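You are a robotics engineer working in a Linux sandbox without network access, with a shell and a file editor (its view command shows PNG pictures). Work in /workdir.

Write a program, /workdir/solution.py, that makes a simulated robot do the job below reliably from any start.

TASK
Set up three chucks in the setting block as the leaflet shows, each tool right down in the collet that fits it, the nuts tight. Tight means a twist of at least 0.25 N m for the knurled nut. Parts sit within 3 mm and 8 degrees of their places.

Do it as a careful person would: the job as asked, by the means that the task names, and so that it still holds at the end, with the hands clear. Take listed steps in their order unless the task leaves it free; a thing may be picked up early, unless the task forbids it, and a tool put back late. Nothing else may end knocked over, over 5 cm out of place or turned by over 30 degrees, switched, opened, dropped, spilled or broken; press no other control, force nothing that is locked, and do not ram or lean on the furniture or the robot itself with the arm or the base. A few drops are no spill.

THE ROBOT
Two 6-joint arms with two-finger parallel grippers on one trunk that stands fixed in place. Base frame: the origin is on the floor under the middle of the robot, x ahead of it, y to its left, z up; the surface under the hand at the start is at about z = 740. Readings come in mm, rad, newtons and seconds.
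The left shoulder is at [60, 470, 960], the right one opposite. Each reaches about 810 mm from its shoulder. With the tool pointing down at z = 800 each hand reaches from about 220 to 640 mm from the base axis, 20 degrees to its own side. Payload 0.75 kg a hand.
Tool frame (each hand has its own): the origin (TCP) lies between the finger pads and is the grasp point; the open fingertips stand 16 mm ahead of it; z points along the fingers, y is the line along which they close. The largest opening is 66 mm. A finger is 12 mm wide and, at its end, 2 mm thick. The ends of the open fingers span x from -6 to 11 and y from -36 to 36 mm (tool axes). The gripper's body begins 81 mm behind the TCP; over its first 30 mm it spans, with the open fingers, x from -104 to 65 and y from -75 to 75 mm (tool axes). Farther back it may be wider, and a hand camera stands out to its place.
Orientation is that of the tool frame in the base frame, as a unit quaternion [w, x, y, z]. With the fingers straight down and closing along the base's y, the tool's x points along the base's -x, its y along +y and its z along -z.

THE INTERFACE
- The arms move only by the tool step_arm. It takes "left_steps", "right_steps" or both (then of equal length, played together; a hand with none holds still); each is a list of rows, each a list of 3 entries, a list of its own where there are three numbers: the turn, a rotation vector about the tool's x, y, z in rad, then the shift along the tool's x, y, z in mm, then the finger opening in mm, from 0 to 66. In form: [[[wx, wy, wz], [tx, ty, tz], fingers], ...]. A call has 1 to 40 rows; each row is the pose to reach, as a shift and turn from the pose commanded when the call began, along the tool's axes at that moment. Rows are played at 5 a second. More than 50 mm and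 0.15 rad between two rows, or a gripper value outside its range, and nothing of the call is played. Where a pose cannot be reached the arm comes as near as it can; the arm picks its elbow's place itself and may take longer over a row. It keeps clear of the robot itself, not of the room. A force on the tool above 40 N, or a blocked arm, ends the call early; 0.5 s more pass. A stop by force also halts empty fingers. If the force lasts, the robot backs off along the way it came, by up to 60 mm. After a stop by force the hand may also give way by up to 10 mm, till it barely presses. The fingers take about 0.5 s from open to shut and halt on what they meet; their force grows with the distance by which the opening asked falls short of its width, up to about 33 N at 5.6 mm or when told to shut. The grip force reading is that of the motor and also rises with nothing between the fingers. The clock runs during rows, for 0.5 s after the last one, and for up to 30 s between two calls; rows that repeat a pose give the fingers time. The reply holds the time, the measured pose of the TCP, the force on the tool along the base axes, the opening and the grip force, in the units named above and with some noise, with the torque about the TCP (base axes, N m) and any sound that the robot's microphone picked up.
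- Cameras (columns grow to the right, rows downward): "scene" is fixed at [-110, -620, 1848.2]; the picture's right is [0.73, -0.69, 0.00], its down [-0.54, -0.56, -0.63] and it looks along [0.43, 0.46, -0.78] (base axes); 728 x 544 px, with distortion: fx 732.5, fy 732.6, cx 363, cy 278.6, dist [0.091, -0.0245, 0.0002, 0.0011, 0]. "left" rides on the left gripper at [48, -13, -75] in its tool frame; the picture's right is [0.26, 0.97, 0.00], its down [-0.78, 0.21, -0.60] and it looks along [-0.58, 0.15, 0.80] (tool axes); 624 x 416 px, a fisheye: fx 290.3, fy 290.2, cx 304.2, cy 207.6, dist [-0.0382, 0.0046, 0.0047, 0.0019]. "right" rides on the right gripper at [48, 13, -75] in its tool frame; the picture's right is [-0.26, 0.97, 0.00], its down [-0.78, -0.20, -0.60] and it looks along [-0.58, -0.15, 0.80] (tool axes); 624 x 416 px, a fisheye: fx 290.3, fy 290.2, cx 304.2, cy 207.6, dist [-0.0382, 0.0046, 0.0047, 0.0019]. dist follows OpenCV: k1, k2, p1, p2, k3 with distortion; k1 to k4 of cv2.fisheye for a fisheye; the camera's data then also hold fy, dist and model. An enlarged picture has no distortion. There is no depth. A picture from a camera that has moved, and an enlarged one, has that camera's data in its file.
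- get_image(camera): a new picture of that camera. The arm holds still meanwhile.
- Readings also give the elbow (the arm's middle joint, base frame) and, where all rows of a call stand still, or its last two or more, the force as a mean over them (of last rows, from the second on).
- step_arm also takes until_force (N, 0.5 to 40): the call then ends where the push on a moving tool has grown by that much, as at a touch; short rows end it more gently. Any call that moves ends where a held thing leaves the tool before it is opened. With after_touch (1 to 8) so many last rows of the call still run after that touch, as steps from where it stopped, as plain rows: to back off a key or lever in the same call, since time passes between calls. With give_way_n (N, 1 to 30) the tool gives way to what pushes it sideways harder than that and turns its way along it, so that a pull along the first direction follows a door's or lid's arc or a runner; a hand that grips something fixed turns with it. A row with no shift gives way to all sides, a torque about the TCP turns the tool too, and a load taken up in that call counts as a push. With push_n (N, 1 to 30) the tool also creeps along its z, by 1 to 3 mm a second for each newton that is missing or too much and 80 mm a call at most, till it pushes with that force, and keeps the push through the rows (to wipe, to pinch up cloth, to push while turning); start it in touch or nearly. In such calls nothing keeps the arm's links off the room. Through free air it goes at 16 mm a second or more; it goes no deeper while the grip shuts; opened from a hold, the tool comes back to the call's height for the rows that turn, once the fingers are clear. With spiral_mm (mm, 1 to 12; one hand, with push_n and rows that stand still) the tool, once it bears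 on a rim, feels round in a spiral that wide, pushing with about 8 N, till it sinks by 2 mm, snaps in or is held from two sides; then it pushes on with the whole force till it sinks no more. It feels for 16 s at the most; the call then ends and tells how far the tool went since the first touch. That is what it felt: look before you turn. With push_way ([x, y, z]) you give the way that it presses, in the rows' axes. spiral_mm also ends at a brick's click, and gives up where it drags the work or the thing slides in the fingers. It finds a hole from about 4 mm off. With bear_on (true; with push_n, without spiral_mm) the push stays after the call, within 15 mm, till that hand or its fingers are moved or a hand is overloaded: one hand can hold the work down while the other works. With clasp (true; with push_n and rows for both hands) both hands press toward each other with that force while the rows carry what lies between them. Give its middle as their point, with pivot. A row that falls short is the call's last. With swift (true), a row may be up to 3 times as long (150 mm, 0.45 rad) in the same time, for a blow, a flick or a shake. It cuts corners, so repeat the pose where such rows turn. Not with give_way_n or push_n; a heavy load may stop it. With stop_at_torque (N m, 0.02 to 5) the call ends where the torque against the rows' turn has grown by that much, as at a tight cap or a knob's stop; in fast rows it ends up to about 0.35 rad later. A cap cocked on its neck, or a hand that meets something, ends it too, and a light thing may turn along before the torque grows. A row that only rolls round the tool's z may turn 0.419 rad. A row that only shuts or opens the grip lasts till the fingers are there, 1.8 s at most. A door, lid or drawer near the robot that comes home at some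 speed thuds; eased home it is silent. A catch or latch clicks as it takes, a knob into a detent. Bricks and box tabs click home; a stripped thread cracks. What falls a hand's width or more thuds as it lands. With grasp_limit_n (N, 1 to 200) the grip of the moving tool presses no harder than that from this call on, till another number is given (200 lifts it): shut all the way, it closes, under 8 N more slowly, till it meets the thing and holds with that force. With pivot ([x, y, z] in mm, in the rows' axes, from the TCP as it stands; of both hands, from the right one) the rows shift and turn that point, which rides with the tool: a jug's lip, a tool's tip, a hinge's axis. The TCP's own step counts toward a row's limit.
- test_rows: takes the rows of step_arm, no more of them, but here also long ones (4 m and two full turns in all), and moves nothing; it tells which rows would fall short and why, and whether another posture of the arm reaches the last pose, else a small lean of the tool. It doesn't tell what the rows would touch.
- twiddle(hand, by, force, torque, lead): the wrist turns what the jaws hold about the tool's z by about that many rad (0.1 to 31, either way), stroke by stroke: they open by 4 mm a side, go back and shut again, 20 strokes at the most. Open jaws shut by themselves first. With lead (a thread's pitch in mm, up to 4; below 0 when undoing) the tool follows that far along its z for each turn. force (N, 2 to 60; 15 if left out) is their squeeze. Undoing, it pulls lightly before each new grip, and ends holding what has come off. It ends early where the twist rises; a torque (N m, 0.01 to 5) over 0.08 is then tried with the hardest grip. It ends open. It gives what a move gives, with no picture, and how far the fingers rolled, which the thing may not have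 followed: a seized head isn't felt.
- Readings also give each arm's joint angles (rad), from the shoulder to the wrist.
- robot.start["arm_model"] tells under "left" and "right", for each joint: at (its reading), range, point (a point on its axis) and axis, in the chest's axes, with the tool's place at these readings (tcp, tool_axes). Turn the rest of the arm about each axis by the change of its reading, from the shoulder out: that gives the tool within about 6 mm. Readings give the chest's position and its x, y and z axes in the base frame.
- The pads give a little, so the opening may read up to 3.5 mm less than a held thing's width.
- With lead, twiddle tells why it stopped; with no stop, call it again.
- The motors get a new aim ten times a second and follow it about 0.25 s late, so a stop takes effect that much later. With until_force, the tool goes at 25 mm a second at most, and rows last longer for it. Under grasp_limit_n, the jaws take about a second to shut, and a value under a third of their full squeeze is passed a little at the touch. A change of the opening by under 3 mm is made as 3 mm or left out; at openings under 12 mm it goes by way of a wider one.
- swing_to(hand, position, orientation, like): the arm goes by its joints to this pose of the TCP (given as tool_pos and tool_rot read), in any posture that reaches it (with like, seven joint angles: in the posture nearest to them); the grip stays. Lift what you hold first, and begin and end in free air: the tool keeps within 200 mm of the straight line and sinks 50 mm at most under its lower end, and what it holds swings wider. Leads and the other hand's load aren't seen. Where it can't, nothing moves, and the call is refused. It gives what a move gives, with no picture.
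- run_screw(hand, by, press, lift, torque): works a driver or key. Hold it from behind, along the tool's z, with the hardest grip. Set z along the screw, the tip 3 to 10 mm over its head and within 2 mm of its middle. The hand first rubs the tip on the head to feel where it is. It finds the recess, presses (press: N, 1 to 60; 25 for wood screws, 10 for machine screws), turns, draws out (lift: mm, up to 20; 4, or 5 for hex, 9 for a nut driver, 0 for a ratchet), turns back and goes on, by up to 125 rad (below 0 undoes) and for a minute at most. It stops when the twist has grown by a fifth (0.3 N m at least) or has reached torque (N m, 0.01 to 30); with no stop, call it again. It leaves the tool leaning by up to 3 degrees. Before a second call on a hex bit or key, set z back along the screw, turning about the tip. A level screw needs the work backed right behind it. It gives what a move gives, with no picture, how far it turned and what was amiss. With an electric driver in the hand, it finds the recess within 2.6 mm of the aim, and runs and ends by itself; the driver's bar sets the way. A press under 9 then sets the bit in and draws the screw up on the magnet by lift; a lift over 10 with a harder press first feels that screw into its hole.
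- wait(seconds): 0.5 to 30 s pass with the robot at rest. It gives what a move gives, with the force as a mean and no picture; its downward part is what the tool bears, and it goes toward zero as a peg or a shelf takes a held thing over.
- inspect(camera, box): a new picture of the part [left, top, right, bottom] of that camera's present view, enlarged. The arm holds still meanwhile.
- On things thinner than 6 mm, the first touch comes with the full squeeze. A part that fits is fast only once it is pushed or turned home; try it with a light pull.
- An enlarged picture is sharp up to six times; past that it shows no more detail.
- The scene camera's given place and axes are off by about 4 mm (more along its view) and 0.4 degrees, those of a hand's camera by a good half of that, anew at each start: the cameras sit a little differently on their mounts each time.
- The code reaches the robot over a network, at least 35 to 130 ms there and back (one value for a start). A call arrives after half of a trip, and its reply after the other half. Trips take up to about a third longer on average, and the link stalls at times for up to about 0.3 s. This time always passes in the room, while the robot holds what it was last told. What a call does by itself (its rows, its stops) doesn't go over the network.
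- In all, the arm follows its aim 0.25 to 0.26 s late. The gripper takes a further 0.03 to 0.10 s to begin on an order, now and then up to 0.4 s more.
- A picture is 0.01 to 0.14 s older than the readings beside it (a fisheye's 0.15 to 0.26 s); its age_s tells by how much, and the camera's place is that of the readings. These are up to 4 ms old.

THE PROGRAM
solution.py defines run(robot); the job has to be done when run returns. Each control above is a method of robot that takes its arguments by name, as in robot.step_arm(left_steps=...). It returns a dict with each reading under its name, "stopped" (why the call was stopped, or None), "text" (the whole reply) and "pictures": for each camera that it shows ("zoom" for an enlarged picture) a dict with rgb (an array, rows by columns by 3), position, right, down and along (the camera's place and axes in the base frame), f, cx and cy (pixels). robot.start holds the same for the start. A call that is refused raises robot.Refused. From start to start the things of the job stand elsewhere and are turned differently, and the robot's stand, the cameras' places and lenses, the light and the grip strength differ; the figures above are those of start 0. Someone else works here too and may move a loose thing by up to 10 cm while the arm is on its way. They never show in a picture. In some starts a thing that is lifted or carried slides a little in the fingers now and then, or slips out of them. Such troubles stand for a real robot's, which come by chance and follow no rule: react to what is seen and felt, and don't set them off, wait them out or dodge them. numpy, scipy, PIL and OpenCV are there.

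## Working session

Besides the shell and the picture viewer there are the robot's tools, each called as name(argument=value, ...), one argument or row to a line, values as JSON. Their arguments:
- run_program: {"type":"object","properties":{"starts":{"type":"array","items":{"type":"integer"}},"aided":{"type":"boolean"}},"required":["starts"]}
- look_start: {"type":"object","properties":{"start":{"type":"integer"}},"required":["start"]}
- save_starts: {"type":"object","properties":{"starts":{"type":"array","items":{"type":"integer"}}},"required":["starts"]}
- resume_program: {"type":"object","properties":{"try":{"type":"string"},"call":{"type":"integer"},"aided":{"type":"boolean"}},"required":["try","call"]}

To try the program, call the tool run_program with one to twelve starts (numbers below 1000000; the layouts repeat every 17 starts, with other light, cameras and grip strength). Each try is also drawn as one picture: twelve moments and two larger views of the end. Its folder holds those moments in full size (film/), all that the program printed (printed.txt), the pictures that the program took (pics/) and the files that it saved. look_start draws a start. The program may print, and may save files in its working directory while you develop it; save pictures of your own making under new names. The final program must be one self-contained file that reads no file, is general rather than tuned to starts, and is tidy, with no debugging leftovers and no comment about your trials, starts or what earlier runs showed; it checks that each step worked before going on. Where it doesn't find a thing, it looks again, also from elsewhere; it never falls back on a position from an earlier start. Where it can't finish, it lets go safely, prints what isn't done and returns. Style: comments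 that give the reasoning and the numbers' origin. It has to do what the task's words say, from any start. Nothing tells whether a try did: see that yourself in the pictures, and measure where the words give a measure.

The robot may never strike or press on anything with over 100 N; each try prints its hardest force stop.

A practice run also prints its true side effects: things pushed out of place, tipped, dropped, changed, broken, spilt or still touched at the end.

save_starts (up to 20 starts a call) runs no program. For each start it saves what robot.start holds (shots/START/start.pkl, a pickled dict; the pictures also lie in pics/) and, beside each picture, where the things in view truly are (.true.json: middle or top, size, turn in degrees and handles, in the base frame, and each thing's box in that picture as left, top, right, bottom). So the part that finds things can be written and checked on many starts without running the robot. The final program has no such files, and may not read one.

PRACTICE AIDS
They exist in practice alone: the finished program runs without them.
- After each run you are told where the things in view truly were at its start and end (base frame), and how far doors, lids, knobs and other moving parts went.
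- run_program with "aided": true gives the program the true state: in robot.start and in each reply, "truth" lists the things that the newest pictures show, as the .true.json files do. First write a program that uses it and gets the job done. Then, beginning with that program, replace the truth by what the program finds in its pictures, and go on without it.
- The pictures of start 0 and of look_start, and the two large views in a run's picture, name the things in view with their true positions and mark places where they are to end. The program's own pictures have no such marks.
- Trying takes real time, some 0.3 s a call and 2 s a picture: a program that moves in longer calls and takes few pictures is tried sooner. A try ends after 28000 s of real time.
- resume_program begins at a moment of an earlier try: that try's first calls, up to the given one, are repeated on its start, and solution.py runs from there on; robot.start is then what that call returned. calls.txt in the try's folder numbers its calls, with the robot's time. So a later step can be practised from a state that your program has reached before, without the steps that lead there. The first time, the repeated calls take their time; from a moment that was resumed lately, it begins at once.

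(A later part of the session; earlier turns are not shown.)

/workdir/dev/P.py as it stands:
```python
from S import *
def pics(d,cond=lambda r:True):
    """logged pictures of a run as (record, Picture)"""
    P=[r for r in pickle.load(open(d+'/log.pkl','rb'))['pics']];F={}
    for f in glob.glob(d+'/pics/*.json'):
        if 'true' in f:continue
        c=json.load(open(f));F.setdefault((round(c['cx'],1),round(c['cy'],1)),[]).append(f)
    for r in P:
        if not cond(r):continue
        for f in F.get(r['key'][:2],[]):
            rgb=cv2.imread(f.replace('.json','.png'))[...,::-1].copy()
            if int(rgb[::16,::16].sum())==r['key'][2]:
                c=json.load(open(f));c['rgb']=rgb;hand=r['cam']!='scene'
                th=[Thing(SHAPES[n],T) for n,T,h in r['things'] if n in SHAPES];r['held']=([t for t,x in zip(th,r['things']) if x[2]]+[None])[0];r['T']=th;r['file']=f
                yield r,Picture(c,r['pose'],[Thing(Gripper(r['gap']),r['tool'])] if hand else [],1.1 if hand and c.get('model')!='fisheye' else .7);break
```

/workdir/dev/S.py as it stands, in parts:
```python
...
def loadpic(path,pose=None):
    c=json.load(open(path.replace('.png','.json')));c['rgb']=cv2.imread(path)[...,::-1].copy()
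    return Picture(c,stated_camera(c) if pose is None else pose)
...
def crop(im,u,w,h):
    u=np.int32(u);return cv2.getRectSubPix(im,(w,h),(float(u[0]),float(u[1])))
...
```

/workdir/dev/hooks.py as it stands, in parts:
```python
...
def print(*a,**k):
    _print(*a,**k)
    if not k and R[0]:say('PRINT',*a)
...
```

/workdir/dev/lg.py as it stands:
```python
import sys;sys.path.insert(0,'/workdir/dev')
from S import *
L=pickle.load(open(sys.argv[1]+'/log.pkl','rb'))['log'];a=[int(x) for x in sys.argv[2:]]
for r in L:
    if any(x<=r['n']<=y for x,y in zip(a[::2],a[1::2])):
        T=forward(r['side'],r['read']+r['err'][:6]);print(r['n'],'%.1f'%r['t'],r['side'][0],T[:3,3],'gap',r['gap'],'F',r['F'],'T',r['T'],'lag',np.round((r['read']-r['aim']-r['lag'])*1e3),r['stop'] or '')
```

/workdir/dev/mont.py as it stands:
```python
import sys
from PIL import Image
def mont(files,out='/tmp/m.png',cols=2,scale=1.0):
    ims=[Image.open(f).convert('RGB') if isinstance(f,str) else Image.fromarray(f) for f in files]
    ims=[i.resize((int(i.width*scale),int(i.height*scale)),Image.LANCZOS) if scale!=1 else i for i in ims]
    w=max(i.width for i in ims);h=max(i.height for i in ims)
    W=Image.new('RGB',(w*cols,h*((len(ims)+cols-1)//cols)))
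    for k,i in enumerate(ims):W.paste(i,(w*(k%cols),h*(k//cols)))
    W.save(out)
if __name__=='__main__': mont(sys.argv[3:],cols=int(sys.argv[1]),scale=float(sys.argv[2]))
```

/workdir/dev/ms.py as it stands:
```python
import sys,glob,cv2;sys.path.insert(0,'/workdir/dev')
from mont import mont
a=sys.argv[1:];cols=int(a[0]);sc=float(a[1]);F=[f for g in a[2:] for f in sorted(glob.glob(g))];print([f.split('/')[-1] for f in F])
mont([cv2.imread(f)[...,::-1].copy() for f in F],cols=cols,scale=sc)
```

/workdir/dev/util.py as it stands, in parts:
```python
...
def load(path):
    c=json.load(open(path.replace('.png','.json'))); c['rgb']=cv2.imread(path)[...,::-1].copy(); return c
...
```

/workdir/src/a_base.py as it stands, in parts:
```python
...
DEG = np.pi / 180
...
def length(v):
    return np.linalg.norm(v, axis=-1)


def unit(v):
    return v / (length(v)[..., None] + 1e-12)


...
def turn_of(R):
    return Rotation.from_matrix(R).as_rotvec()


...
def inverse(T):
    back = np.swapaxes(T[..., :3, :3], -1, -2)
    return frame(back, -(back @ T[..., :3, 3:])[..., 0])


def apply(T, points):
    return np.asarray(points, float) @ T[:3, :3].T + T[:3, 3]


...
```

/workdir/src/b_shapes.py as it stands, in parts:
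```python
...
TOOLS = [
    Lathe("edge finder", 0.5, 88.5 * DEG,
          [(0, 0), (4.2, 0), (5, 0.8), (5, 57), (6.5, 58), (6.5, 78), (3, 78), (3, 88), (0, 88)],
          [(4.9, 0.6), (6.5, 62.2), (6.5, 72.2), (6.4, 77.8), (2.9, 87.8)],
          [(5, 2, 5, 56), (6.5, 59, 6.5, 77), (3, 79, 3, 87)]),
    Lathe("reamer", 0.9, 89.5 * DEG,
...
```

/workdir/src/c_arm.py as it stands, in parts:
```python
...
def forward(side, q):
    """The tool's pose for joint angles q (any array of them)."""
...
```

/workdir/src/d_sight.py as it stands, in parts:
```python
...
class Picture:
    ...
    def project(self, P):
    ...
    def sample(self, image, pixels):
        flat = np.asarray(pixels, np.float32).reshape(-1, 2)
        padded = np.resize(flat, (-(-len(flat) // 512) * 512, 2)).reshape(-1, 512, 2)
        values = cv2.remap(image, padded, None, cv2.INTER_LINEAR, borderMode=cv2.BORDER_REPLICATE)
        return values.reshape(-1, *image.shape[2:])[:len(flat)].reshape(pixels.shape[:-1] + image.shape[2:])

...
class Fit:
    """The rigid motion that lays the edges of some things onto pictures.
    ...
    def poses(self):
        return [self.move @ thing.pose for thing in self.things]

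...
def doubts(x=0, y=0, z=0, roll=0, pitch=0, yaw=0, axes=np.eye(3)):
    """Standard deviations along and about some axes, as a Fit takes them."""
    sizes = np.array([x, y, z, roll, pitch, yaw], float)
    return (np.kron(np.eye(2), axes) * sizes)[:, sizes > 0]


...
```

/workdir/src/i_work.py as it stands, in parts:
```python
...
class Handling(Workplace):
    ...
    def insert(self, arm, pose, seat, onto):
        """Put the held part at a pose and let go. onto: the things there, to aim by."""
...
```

View /tmp/m.png

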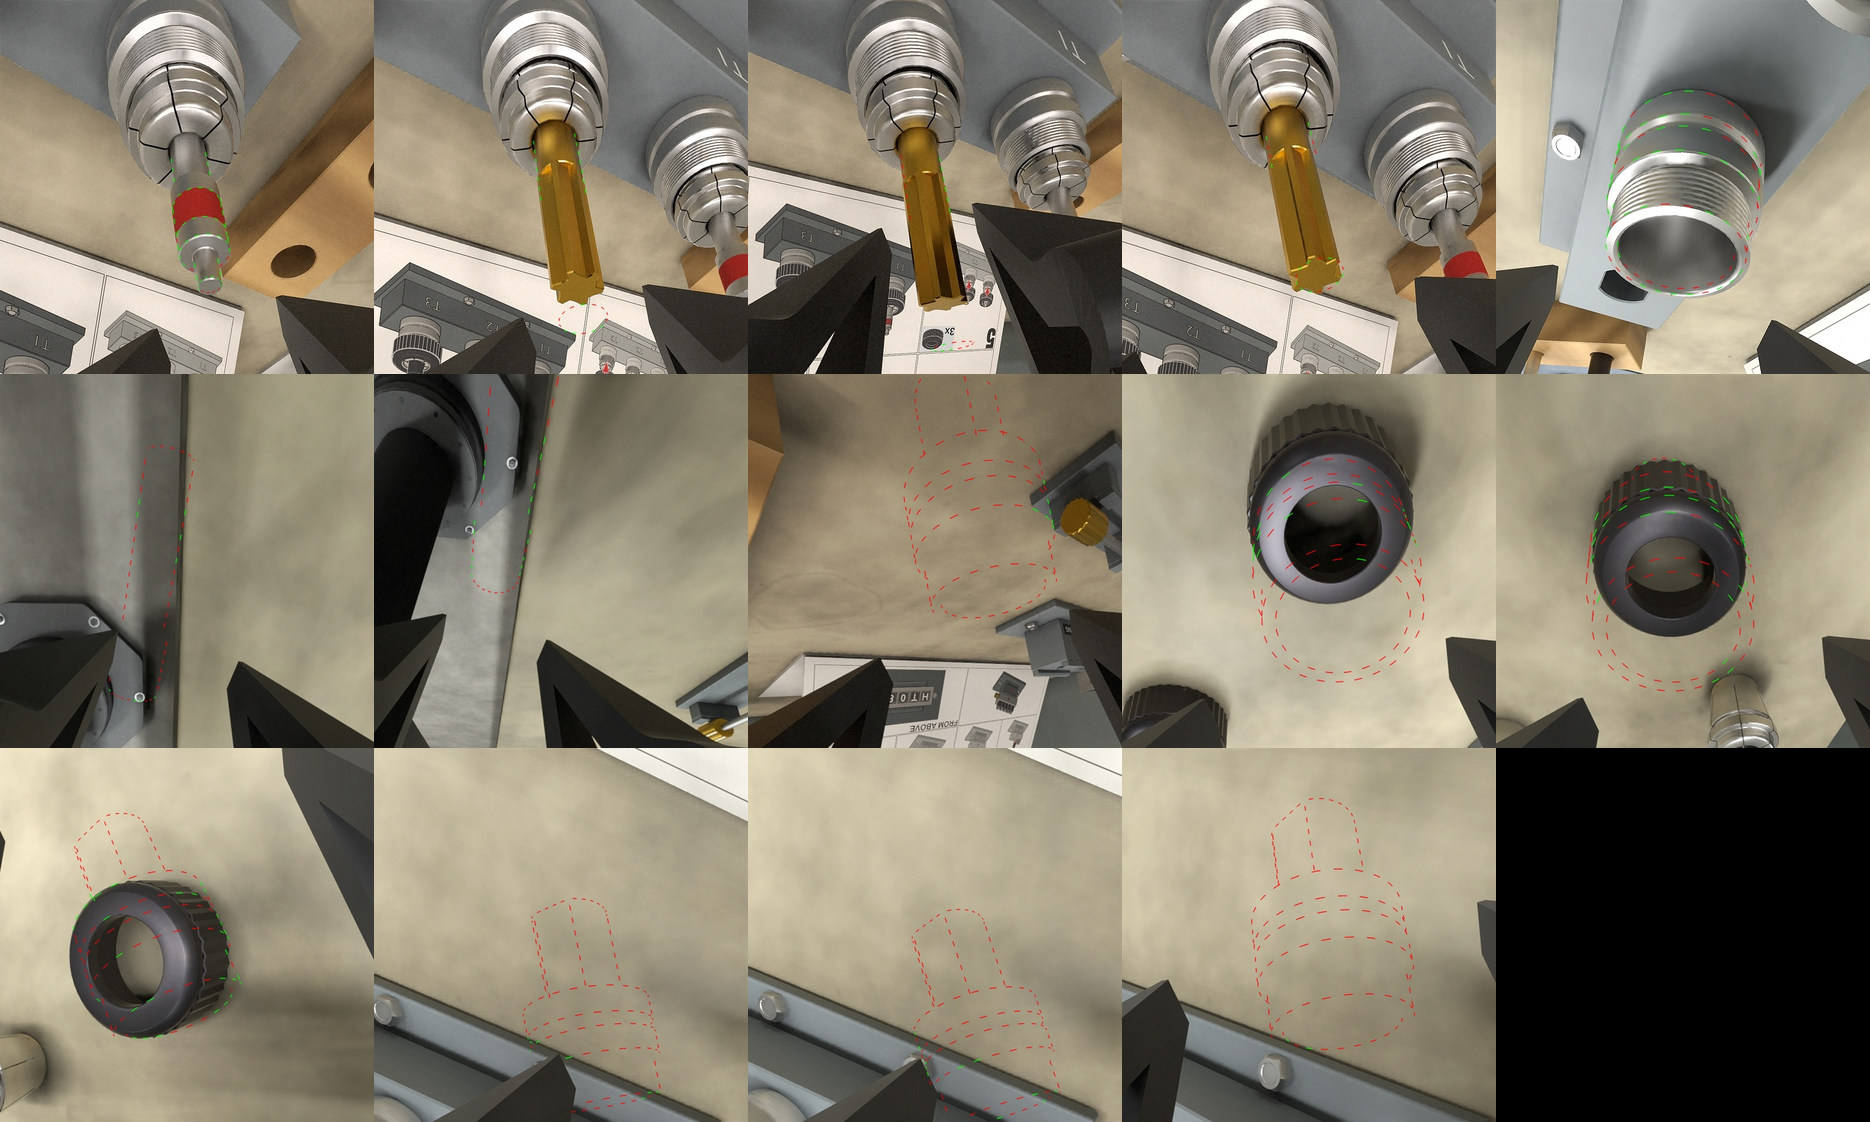

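View /workdir/runs/031_start31/film.png

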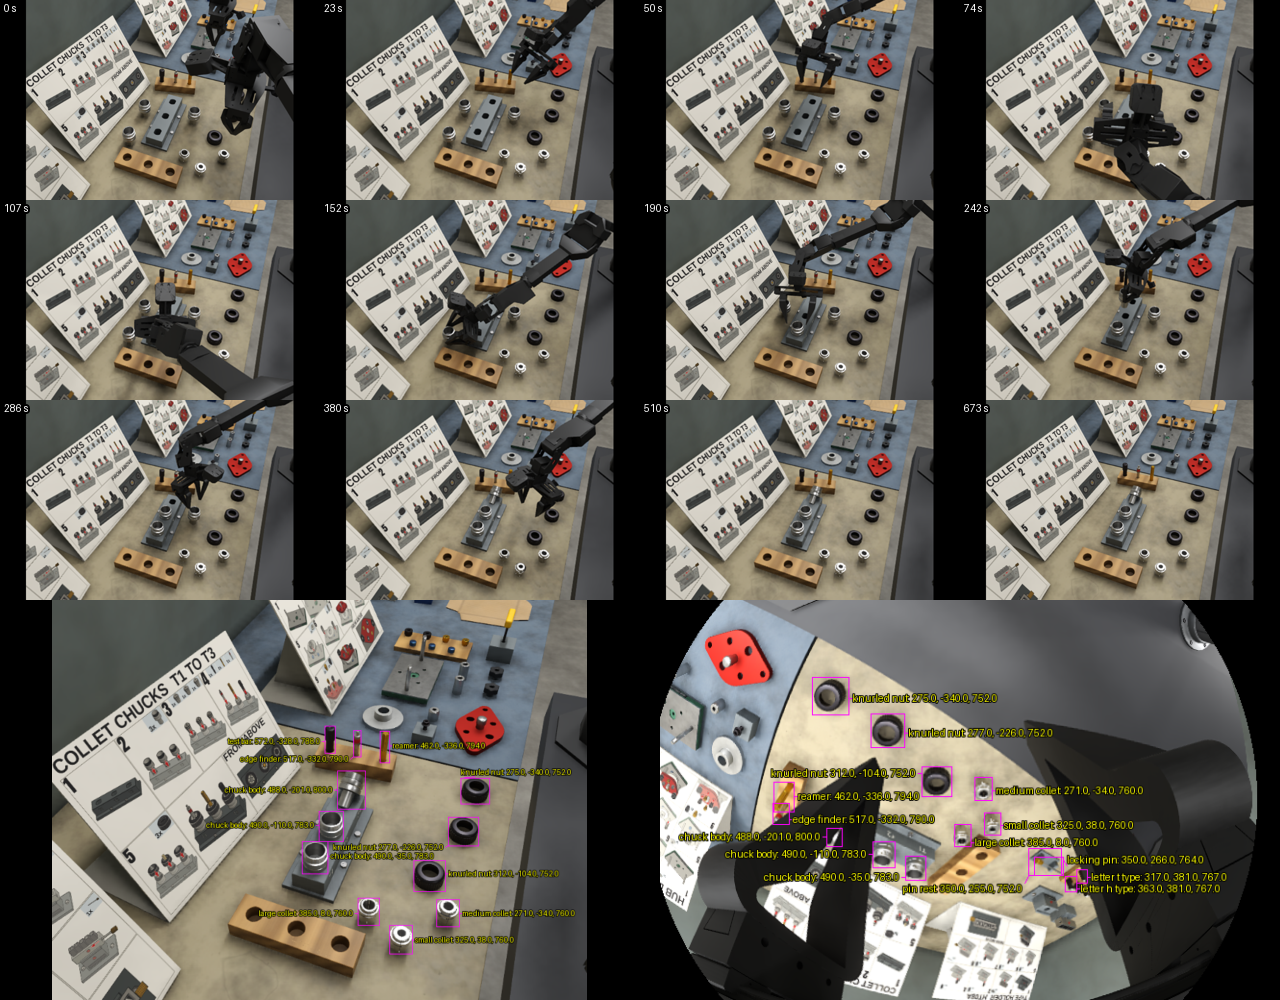

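```bash
cd /workdir; sed -n '/checkpoint 21/,/checkpoint 22/p' runs/031_start32/out.txt | grep -v "reach" | cut -c1-170 | awk '!/lower/ || NR%4==0' | head -60; python3 dev/lg.py runs/031_start31 240 247 | cut -c1-150; cat > /tmp/t27.py <<'E'
import sys;sys.path.insert(0,'dev')
from P import *
ims=[]
for d in ['runs/031_start21','runs/031_start32','runs/031_start33']:
  for r,p in pics(d,lambda r:r['cam']!='scene' and r['n']>200):
    t=[t for t in r['T'] if t.shape is TOOLS[1]][0]
    if r['held'] is None and length((t.middle-r['tool'][:3,3])[:2])<15:
        u=p.project(apply(t.pose,(0,0,78)));ims.append(cv2.resize(crop(p.rgb,u,330,330),None,fx=1.4,fy=1.4,interpolation=cv2.INTER_CUBIC))
mont(ims[:12],cols=4,scale=1)
E
python3 /tmp/t27.py
```

```text
[328 448] checkpoint 21
[329 448] grasp test bar [ 529.42 -356.82  788.  ] right cost 0.2 tilt 25
[332 453] locate test bar [ 2.35  1.77 -0.87] 35 35
[334 455] locate test bar [ 0.03 -0.24  0.4 ] 35 36
[335 456] gap 19.0 32.9
[336 456] in hand test bar True [ 0.42 -0.62 -0.01  0.05 -0.05  0.  ] [ 0.51 -0.71 -0.06  0.02  0.   -0.  ] 15/17 15/15
[338 458] in hand test bar False [ 0.42  0.04  0.    0.02 -0.28  0.  ] [ 4.11  0.13 -7.38  0.   -5.46 -0.  ] 25/36 36/40
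[338 458] turn cost 0.006804314487172333
[341 462] in hand test bar False [-0.09  0.    0.34  0.01  0.08  0.  ] [-2.46  0.15  5.02  0.34  3.98 -0.01] 30/39 33/33
[343 464] in hand test bar False [-0.08  0.02  0.14  0.01 -0.   -0.  ] [-3.21  0.32 -3.03  0.3   3.95 -0.01] 32/40 36/40
[343 464] align [ 0.38  0.11  0.04  0.    0.   -0.01] 108 161
[343 464]   lower [-0.02  1.09 50.04  0.35 -0.16 -0.04] 0.0 [0.8, 1.2, 0.0]
[347 468]   lower [ 1.46  0.52 40.66  0.05 -0.29 -0.1 ] 0 [1.1, 0.6, -0.2]
[351 473]   lower [ 2.9   1.01 32.71 -0.05 -0.69  0.27] 1.5 [1.4, 0.6, 8.0]
[355 477]   lower [ 2.66  0.2  32.44  0.3  -0.42 -0.18] 4.5 [1.4, 0.0, 11.2]
[360 482] align [-0.09  0.26  0.05 -0.01 -0.    0.  ] 89 140
[360 482] SEATED test bar [ 0.04  0.07 -6.01  0.1   0.02  0.  ] 5 27
[362 485] align [ 0.48 -0.05  0.09  0.01 -0.   -0.  ] 131 222
[362 485] SEATED test bar [ 0.05 -0.11 -2.35 -0.12 -0.02 -0.  ] 5 31
[364 489] align [-0.75  0.25  0.3   0.01  0.    0.06] 91 133
[364 489] SEATED test bar [-0.08  0.19  3.46  0.22  0.09 -0.  ] 14 35
[367 497] align [-0.76  0.46 -0.08 -0.03  0.    0.03] 101 266
[367 497] SEATED test bar [ 0.02 -0.01 -0.12 -0.04 -0.05 -0.  ] 10 33
[374 504] survey 660.0 [('setting ', 541.0, -159.0), ('edge fin', 541.0, -84.0), ('reamer', 541.0, -159.0), ('chuck bo', 541.0, -159.0), ('chuck bo', 541.0, -234.0), ('ch
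[374 504] bores []
[374 504] grasp test bar [249.35 311.47 749.44] left cost 8.2 tilt 75
[376 537] locate test bar [-14.27  -6.09  -0.18] 9 52
[376 537] PRINT T3: the test bar is not where it was
[384 543] survey 660.0 [('setting ', 541.0, -159.0), ('edge fin', 541.0, -84.0), ('reamer', 541.0, -159.0), ('chuck bo', 541.0, -159.0), ('chuck bo', 541.0, -234.0), ('ch
[384 543] bores []
[384 543] grasp test bar [247.66 305.89 749.44] left cost 8.5 tilt 115
[386 573] locate test bar [-11.51  12.47  -0.01] 17 40
[386 573] PRINT T3: the test bar is not where it was
[394 579] survey 660.0 [('setting ', 541.0, -159.0), ('edge fin', 541.0, -84.0), ('reamer', 541.0, -159.0), ('chuck bo', 541.0, -159.0), ('chuck bo', 541.0, -234.0), ('ch
[394 579] bores []
[394 579] grasp test bar [ 654.28 -368.81  749.44] right cost 2.4 tilt 80
[396 607] locate test bar [6.9  5.74 0.34] 35 59
[399 611] locate test bar [ 0.24  1.04 -2.33] 51 53
[400 612] gap 19.0 33.5
[401 612] in hand test bar True [-0.13  0.16 -0.    0.    0.   -0.  ] [-0.9  -0.95 -0.18  2.99 -0.12 -0.07] 8/38 34/34
[403 614] in hand test bar False [-0.09 -0.03  0.3  -0.    0.06 -0.01] [-1.02 -0.05 -0.46  0.01 -1.56  0.06] 34/34 32/32
[403 614] turn cost 1.0282328021381901
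[407 624] in hand test bar False [-0.31 -0.03 -0.17  0.01  0.1  -0.  ] [-0.35  0.05 -0.26  0.19  0.29 -0.02] 36/37 35/36
[409 626] in hand test bar False [-0.17  0.05 -0.23  0.03 -0.05  0.  ] [ 0.7   0.03 -1.09  0.01 -1.76  0.  ] 37/40 37/37
[409 626] align [-0.22 -0.27 -0.04  0.   -0.    0.  ] 2 3
[409 626]   lower [-0.75 -0.54 47.93  0.06  0.12  0.17] 0.0 [-3.0, 0.2, -1.0]
[413 630]   lower [ 0.08  0.68 35.52  0.14  0.09 -0.1 ] 0 [1.6, 0.4, -0.3]
[417 634]   lower [ 0.45 -0.39 20.06 -0.07 -0.02  0.06] 0 [0.7, 1.4, 0.4]
[421 638]   lower [ 0.28 -0.29  4.4   0.1   0.14 -0.15] 0 [0.8, 0.3, 0.4]
[426 644] align [-0.49  1.58  0.09  0.03  0.    0.12] 126 179
[426 644] SEATED test bar [-0.13  0.08  0.18  0.13  0.2   0.  ] 5 21
[428 649] align [ 0.18  0.31  0.08  0.04 -0.01  0.01] 150 215
[428 649] SEATED test bar [ 0.01  0.03 -0.36  0.06 -0.1   0.  ] 31 31
[428 649] checkpoint 22
241 555.2 r [ 583.35 -217.78  816.17] gap 58.1 F [-4.8 -1.2  1.6] T [-0.11 -0.06  0.06] lag [-85. -65. 120.  62. -64.  -9.] 
243 558.0 r [ 584.09 -261.9   917.77] gap 58.1 F [-0.5 -0.7 -1.4] T [ 0.04 -0.04 -0.02] lag [-86. -68. 136.  50. -63.  -3.] 
244 566.0 r [ 136.34 -230.35 1086.55] gap 58.1 F [0.6 2.5 1. ] T [ 0.04  0.05 -0.03] lag [-45. -18.  -6.  26. -14.  89.] 
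```

```bash
cd /workdir; python3 dev/lg.py runs/031_start31 172 240 | cut -c1-170; sed -n '226,232p' runs/031_start31/calls.txt | cut -c1-300
```

```text
172 294.2 r [ 417.78 -147.52  853.31] gap 41.7 F [ 0.1  0.  -4.9] T [ 0.01 -0.01 -0.02] lag [-0. -0. -1. -2.  3.  3.] 
173 297.8 r [ 502.88 -181.34  870.42] gap 0.0 F [2.3 0.9 0.7] T [-0.02  0.01 -0.02] lag [ 0.  0.  0.  0. -0. -0.] stopped in row 12 (right hand): the held thing left the 
174 299.6 r [ 503.05 -182.03  916.82] gap 0.0 F [-0.4 -0.2 -1.9] T [ 0.04 -0.03  0.03] lag [-0.  7. -2. -4.  2. -1.] 
176 304.3 r [ 510.04 -178.31  867.68] gap 65.9 F [0.7 0.8 2.5] T [-0.05  0.13  0.02] lag [ 2. -6. -3. -5.  2.  5.] 
178 308.1 r [ 455.61 -194.64  847.22] gap 65.9 F [ 1.5  1.1 -1.4] T [-0.02 -0.01  0.01] lag [ 0.  3.  1. -0.  2.  1.] 
180 311.9 r [ 459.23 -189.49  882.41] gap 65.9 F [ 1.6  0.7 -2.8] T [ 0.02 -0.02  0.03] lag [ 2.  0.  3.  4. -9.  3.] 
181 319.3 r [ 503.39 -205.25 1022.72] gap 65.9 F [ 0.  -0.1 -2.6] T [-0.07  0.05  0.01] lag [ 1. -6.  5. -9. -3.  1.] 
182 321.3 r [ 501.68 -208.26  862.88] gap 65.9 F [-0.5 -0.8  2.3] T [-0.02 -0.01  0.  ] lag [-6. -2. -5. -3.  0. -0.] 
184 326.3 r [ 130.01 -230.41 1081.85] gap 65.9 F [1.8 1.4 0.5] T [0.05 0.02 0.03] lag [-3. -7. -1.  3. -1. -5.] 
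192 360.7 r [ 353.76 -340.93  886.15] gap 65.9 F [0.4 0.3 1.1] T [-0.1   0.08 -0.01] lag [ 3. -1. -1.  3.  8.  6.] 
194 372.2 r [ 563.1  -343.58  884.95] gap 65.9 F [-5.2 -0.5  0. ] T [ 0.02 -0.02  0.01] lag [-1.  3. -2. -3.  5.  3.] 
196 380.1 r [ 359.02 -107.36  886.93] gap 65.9 F [ 1.8  2.4 -1. ] T [-0.03 -0.05  0.01] lag [ 2. -3.  2.  3. -1. -8.] 
198 387.6 r [ 318.27 -112.67  832.25] gap 58.1 F [-1.1 -2.6  0.5] T [0.06 0.01 0.03] lag [ 2.  1.  2.  4. -5. -2.] 
200 390.0 r [ 315.98 -110.14  919.  ] gap 58.1 F [-0.4 -0.6 -1.3] T [ 0.02 -0.03  0.01] lag [ 4.  2. -1.  7. -1.  1.] 
201 394.4 r [ 130.16 -230.51 1080.69] gap 58.1 F [1.3 1.9 1.2] T [ 0.   -0.02 -0.04] lag [-4. -7.  3.  4. -5. -1.] 
209 428.8 r [ 355.32 -340.99  885.75] gap 65.9 F [0.1 1.2 2. ] T [-0.06  0.01 -0.03] lag [ 3.  3. -3. -1.  5.  1.] 
211 439.1 r [ 562.7  -343.77  885.64] gap 65.9 F [-4.5 -0.5  0.4] T [-0.02 -0.04  0.02] lag [-0.  1. -0. -5.  5.  5.] 
213 446.3 r [ 359.72 -107.46  886.04] gap 65.9 F [ 1.8  3.  -0.7] T [-0.05  0.04  0.03] lag [ 1.  0. -0.  2. -1. -5.] 
215 452.2 r [ 319.27 -113.    831.58] gap 58.1 F [0.2 0.4 1.1] T [-0.02 -0.03 -0.03] lag [-1.  4.  1. -3. -3.  4.] 
217 454.5 r [ 319.24 -114.79  918.21] gap 58.1 F [-0.6  0.1 -2.2] T [ 0.03 -0.01  0.  ] lag [-2. -3. 12.  3. -7. -0.] 
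218 458.1 r [ 130.93 -229.33 1081.9 ] gap 58.1 F [1.4 1.  1.3] T [0.05 0.02 0.01] lag [-2. -1. -6. -1.  1. -6.] 
226 487.8 r [ 354.52 -343.81  884.19] gap 65.9 F [-0.3  0.5  1. ] T [-0.06  0.06  0.02] lag [-5.  2.  4.  1.  0. -4.] 
228 501.9 r [ 348.24 -149.95  819.95] gap 58.1 F [12.2  1.2  7. ] T [-0.04  1.28 -0.24] lag [-67. -19.  -9.  99.  32.  36.] 
230 505.5 r [ 360.12 -170.77  924.43] gap 58.1 F [-0.1  0.4 -2.3] T [ 0.03 -0.01  0.03] lag [-31. -25.  17.  26.  44.  64.] 
231 510.5 r [ 135.77 -231.45 1088.11] gap 58.1 F [-0.7 -0.3 -0.9] T [-0.01 -0.05 -0.02] lag [-45. -29.  -2.  26. -17.  82.] 
239 539.3 r [ 344.51 -360.88  882.43] gap 65.9 F [-0.7  0.7  1. ] T [-0.01  0.04  0.01] lag [-64. -42.  66.  46. -20.  28.] 
226 487.8 s step_arm
227 487.8 s get_image
228 501.9 s step_arm
229 502.0 s inspect
230 505.5 s step_arm
231 510.5 s step_arm
232 510.6 s inspect
```

View /tmp/m.png

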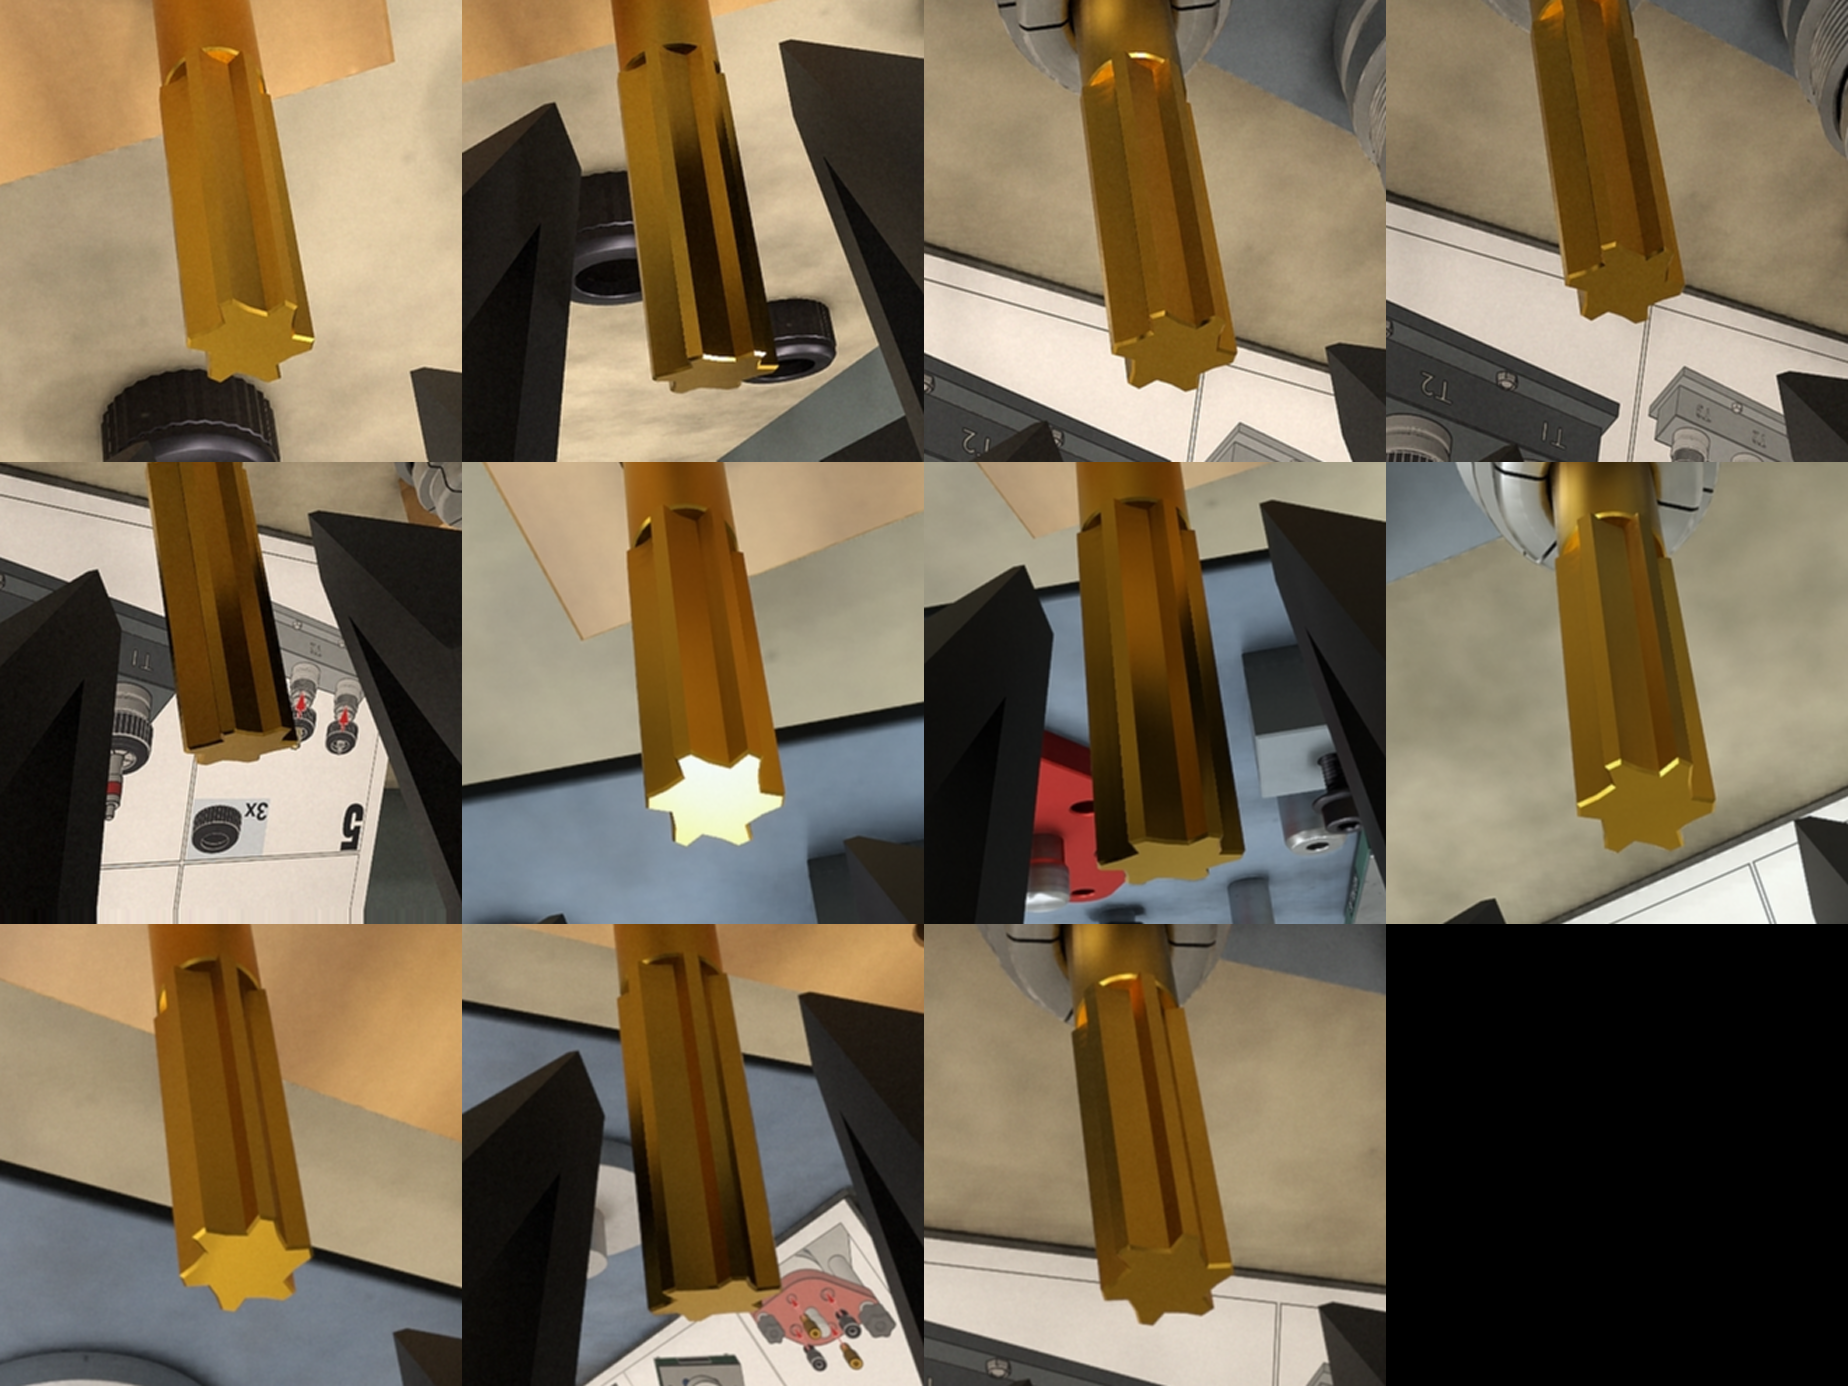

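```bash
cd /workdir; cat > /tmp/t28.py <<'E'
import sys;sys.path.insert(0,'dev')
from S import *
L=pickle.load(open('runs/031_start31/log.pkl','rb'))['log']
for r in L:
    if r['n'] in (226,228,230,231,239,241,243,254):
        A,B=forward('right',r['aim']+r['lag']),forward('right',r['read']);print(r['n'],r['rows'],'aim',r['aim'],'read',r['read'],'off',(inverse(A)@B)[:3,3],turn_of((inverse(A)@B)[:3,:3])/DEG,'z',B[:3,2],'x',B[:3,0])
# all large lags in all runs
for d in sorted(glob.glob('runs/03*')):
    L=pickle.load(open(d+'/log.pkl','rb'))['log'];x=np.array([np.abs(r['read']-r['aim']-r['lag']).max() for r in L]);print(d,np.sort(x)[-6:]*1e3,np.sort([length(r['T']) for r in L])[-3:])
E
python3 /tmp/t28.py; python3 - <<'E'
import pickle
s=pickle.load(open('/workdir/shots/0/start.pkl','rb'));print([j['range'] for j in s['arm_model']['right']['joints']] if 'joints' in s['arm_model']['right'] else s['arm_model']['right'])
E
ls runs/031_start31/pics | sed -n '/^22[0-9]/p' | tr '\n' ' '
```

```text
226 10 aim [ 0.39 -0.04  2.25  0.03  0.81 -0.09] read [ 0.39 -0.04  2.26  0.03  0.82 -0.09] off [ 2.08 -1.29  1.58] [-0.04  0.38  0.1 ] z [ 0.09  0.06 -0.99] x [-0.89 -0.44 -0.11]
228 13 aim [ 1.07  0.37  2.34 -2.33  0.5   0.01] read [ 1.    0.35  2.33 -2.23  0.54  0.04] off [31.39 26.36  2.73] [-4.33  4.25 10.05] z [ 0.7   0.34 -0.63] x [ 0.71 -0.21  0.68]
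230 13 aim [ 1.    0.03  2.25 -1.43  0.43 -0.83] read [ 0.96  0.02  2.28 -1.4   0.47 -0.76] off [14.29 19.48 -2.7 ] [-3.1   2.18  6.34] z [ 0.72  0.24 -0.66] x [ 0.7  -0.31  0.64]
231 10 aim [ 1.29 -0.38  1.85  0.02  1.69  0.21] read [ 1.23 -0.39  1.87  0.05  1.67  0.29] off [-1.06 -5.12 -7.58] [-2.24 -2.36  7.05] z [-0.05  0.   -1.  ] x [-0.58 -0.81  0.03]
239 10 aim [ 0.39 -0.04  2.25  0.03  0.82 -0.09] read [ 0.33 -0.09  2.32  0.08  0.8  -0.06] off [ 18.57 -10.94   1.56] [-1.45 -0.05  7.12] z [ 0.09  0.09 -0.99] x [-0.94 -0.33 -0.11]
241 15 aim [0.44 0.83 1.12 0.32 0.97 2.74] read [0.35 0.77 1.26 0.38 0.9  2.72] off [-18.34  35.39 -17.48] [0.35 2.59 7.03] z [ 0.12  0.35 -0.93] x [0.83 0.48 0.29]
243 9 aim [0.36 0.61 1.11 0.32 1.15 2.83] read [0.27 0.57 1.27 0.37 1.08 2.82] off [-22.16  35.23 -12.81] [0.47 1.8  6.8 ] z [ 0.14  0.37 -0.92] x [0.88 0.37 0.29]
254 15 aim [0.42 0.83 1.12 0.41 1.   2.71] read [0.32 0.78 1.27 0.47 0.93 2.69] off [-18.04  35.08 -19.22] [0.19 2.66 6.91] z [ 0.08  0.41 -0.91] x [0.86 0.44 0.27]
runs/030_start21 [14.44 15.12 15.18 18.27 18.79 21.15] [0.2  0.22 0.31]
runs/030_start31 [19.18 19.51 21.16 23.44 28.04 31.67] [0.13 0.14 0.17]
runs/030_start32 [17.21 17.96 19.35 20.68 23.53 23.87] [0.17 0.18 0.2 ]
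runs/030_start33 [17.16 18.53 21.11 23.81 25.28 27.88] [0.16 0.16 0.16]
runs/031_start21 [20.79 22.47 23.86 24.53 24.74 42.9 ] [0.2  0.22 0.26]
runs/031_start31 [117.88 120.14 124.05 128.96 135.85 138.99] [0.34 0.39 1.3 ]
runs/031_start32 [14.26 14.68 15.71 18.33 19.24 19.86] [0.21 0.21 0.24]
runs/031_start33 [15.58 16.33 16.65 18.45 18.62 22.29] [0.25 0.26 0.26]
{'at': [0.7086, 0.12985, 0.0, 1.43361, -0.00175, 1.59855, 0.70511], 'range': [[-3.05433, 3.05433], [-1.81514, 1.22173], [0.0, 0.0], [0.03491, 3.10669], [-3.05433, 3.05433], [-1.8326, 2.19911], [-3.05433, 3.05433]], 'point': [[60.0, -470.0, -48.0], [60.0, -470.0, 0.0], [60.0, -470.0, 0.0], [134.3, -406.3, 289.8], [286.2, -276.1, 291.2], [362.1, -211.1, 291.9], [360.6, -212.6, 187.2]], 'axis': [[0.0, 0.0, 1.0], [-0.6507, 0.7593, 0.0], [0.0, 0.0, 0.0], [-0.6507, 0.7593, 0.0], [0.7593, 0.6507, 0.0073], [-0.6507, 0.7593, -0.0018], [-0.0145, -0.0147, -0.9998]], 'slides': [False, False, False, False, False, False, False], 'tcp': [359.3, -214.0, 92.2], 'tool_axes': [[-0.9999, -0.0026, 0.0137], [-0.0028, 0.9999, -0.0147], [-0.0137, -0.0147, -0.9998]]}
220_zoom.json 220_zoom.png 222_zoom.json 222_zoom.png 223_zoom.json 223_zoom.png 225_right.json 225_right.png 227_right.json 227_right.png 
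```

```bash
cd /workdir; python3 dev/ms.py 3 1 runs/031_start31/pics/003_scene.png runs/031_start31/pics/225_right.png runs/031_start31/pics/000_left.png runs/031_start31/pics/000_right.png runs/031_start31/pics/229_zoom.png runs/031_start31/pics/227_right.png
```

```text
['003_scene.png', '225_right.png', '000_left.png', '000_right.png', '227_right.png']
```

View /tmp/m.png

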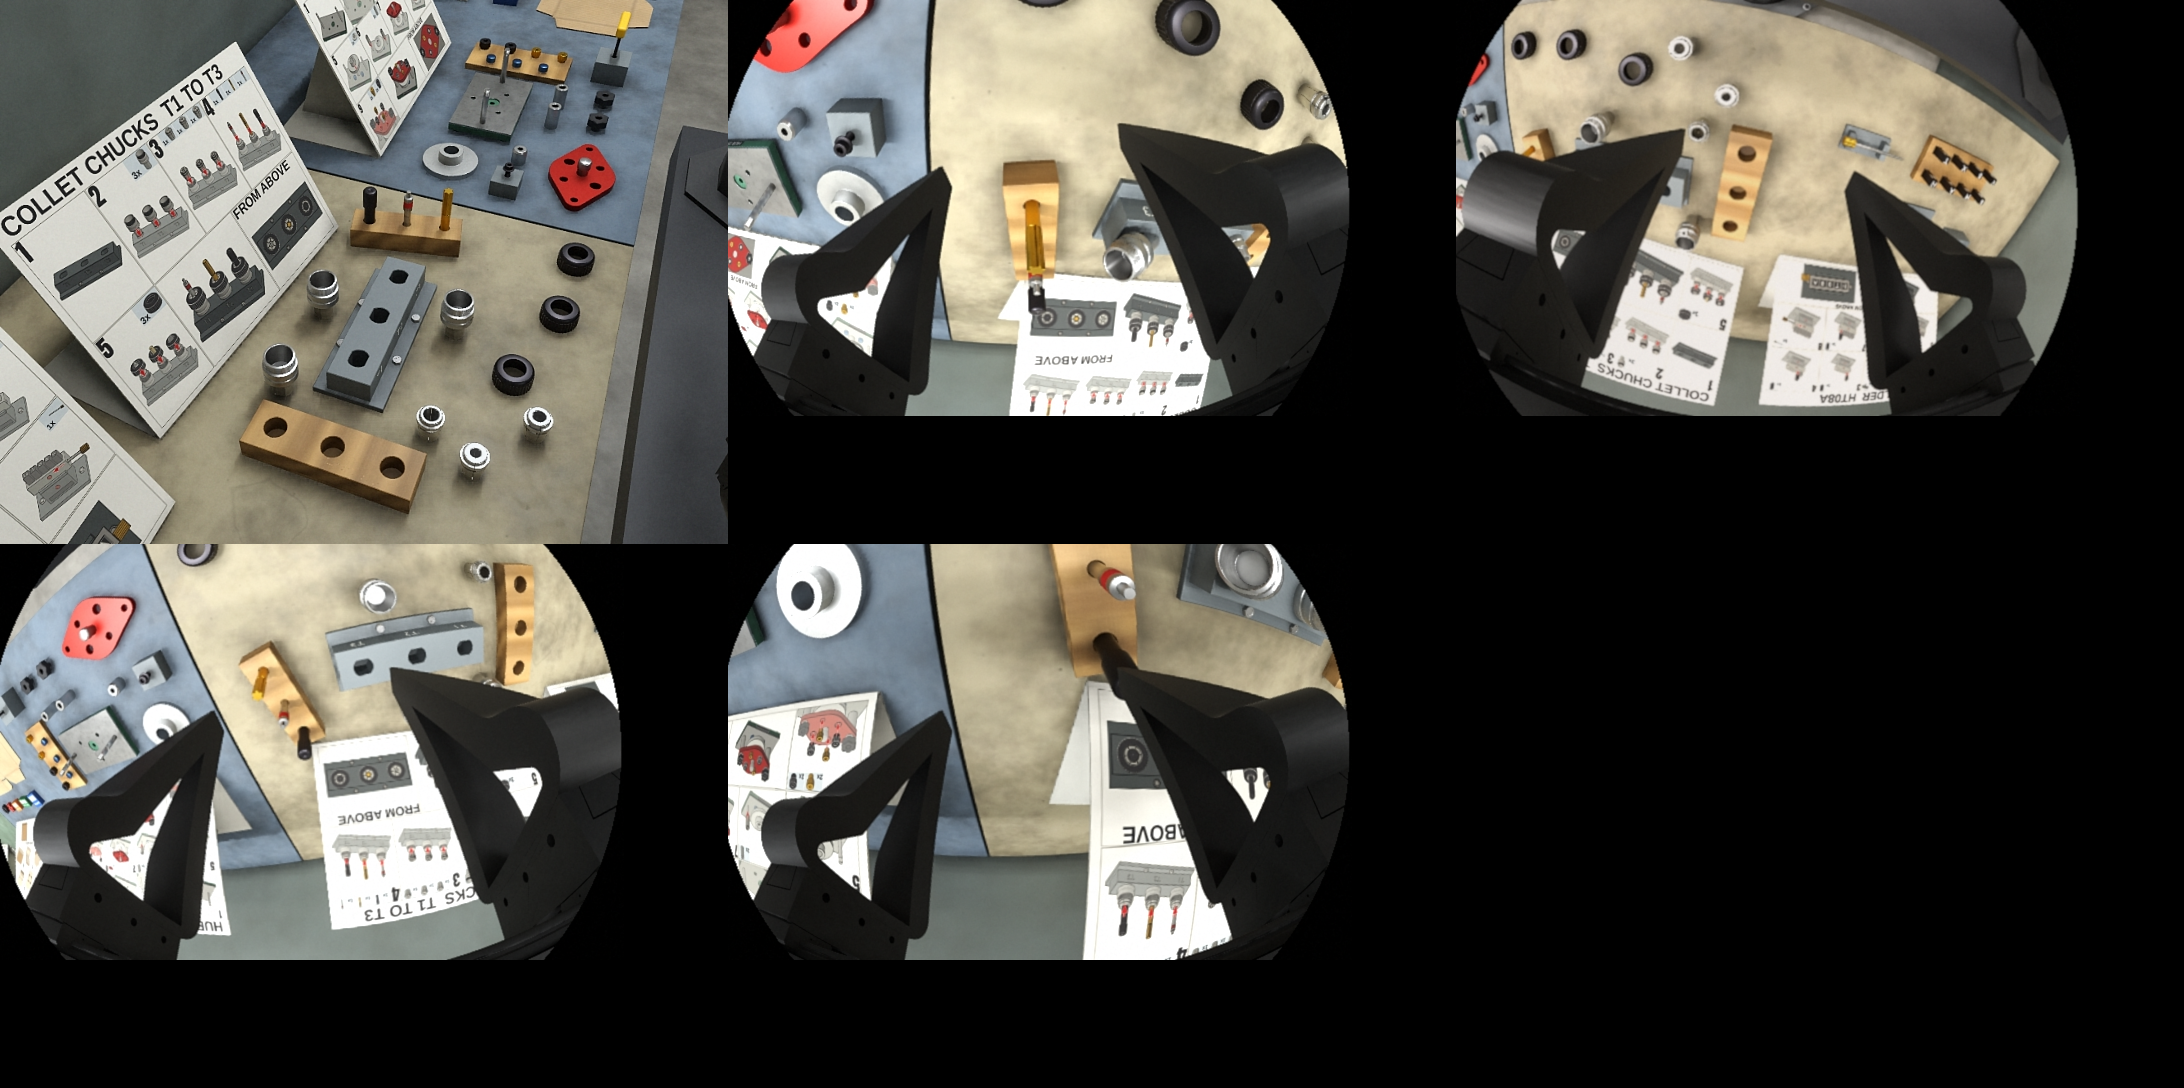

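```bash
cd /workdir; cat > /tmp/t29.py <<'E'
import sys;sys.path.insert(0,'dev')
from P import *
ims=[]
for d in ['runs/031_start32','runs/031_start33']:
  for r,p in pics(d,lambda r:r['cam']!='scene' and r['n']>200):
    t=[t for t in r['T'] if t.shape is TOOLS[1]][0]
    if r['held'] is None and length((t.middle-r['tool'][:3,3])[:2])<15 and unit(p.eye-t.middle)[2]>.75:
        f=Fit([p],[t],doubts(1,1,1),(1,.5),[x for x in r['T'] if x is not t]);T=f.poses[0]
        g=(np.arange(480)-240)/24;X,Y=np.meshgrid(g,-g);u=p.project(apply(T,np.stack([X,Y,0*X+96],-1)))
        im=p.sample(p.rgb,u).copy()
        for k in range(3,9):cv2.circle(im,(240,240),k*24,(255,0,0) if k in(5,7) else (0,0,255),1)
        ims.append(im)
mont(ims,cols=4,scale=1)
# beam
for s in (0,5,9):
    p=loadpic(glob.glob('shots/%d/pics/*scene.png'%s)[0])
    print(s,p.eye)
p=loadpic('runs/031_start31/pics/003_scene.png')
from scipy.optimize import fsolve
for u in [(683,127),(625,540),(674,150),(615,540),(728,133),(634,245),(582,540)]:
    print(u,[fsolve(lambda v:p.project(np.r_[v,z])-u,[200,0]) for z in (740,800,833)])
E
python3 /tmp/t29.py
```

```text
0 [-110.  -620.  1848.2]
5 [ 252.  -812.4 1469.1]
9 [ 118.4 -751.4 1450. ]
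(683, 127) [array([ 159.05, -762.27]), array([ 169.29, -660.68]), array([ 174.92, -604.81])]
(625, 540) [array([159.91,  57.74]), array([170.08,  92.88]), array([175.67, 112.21])]
(674, 150) [array([ 167.45, -685.01]), array([ 177.01, -589.68]), array([ 182.27, -537.25])]
(615, 540) [array([169.41,  61.58]), array([178.81,  96.42]), array([183.98, 115.58])]
(728, 133) [array([  86.48, -768.06]), array([ 102.6 , -666.01]), array([ 111.46, -609.87])]
(634, 245) [array([ 201.08, -414.84]), array([ 207.91, -341.4 ]), array([ 211.67, -301.01])]
(582, 540) [array([200.86,  74.27]), array([207.71, 108.08]), array([211.48, 126.67])]
```

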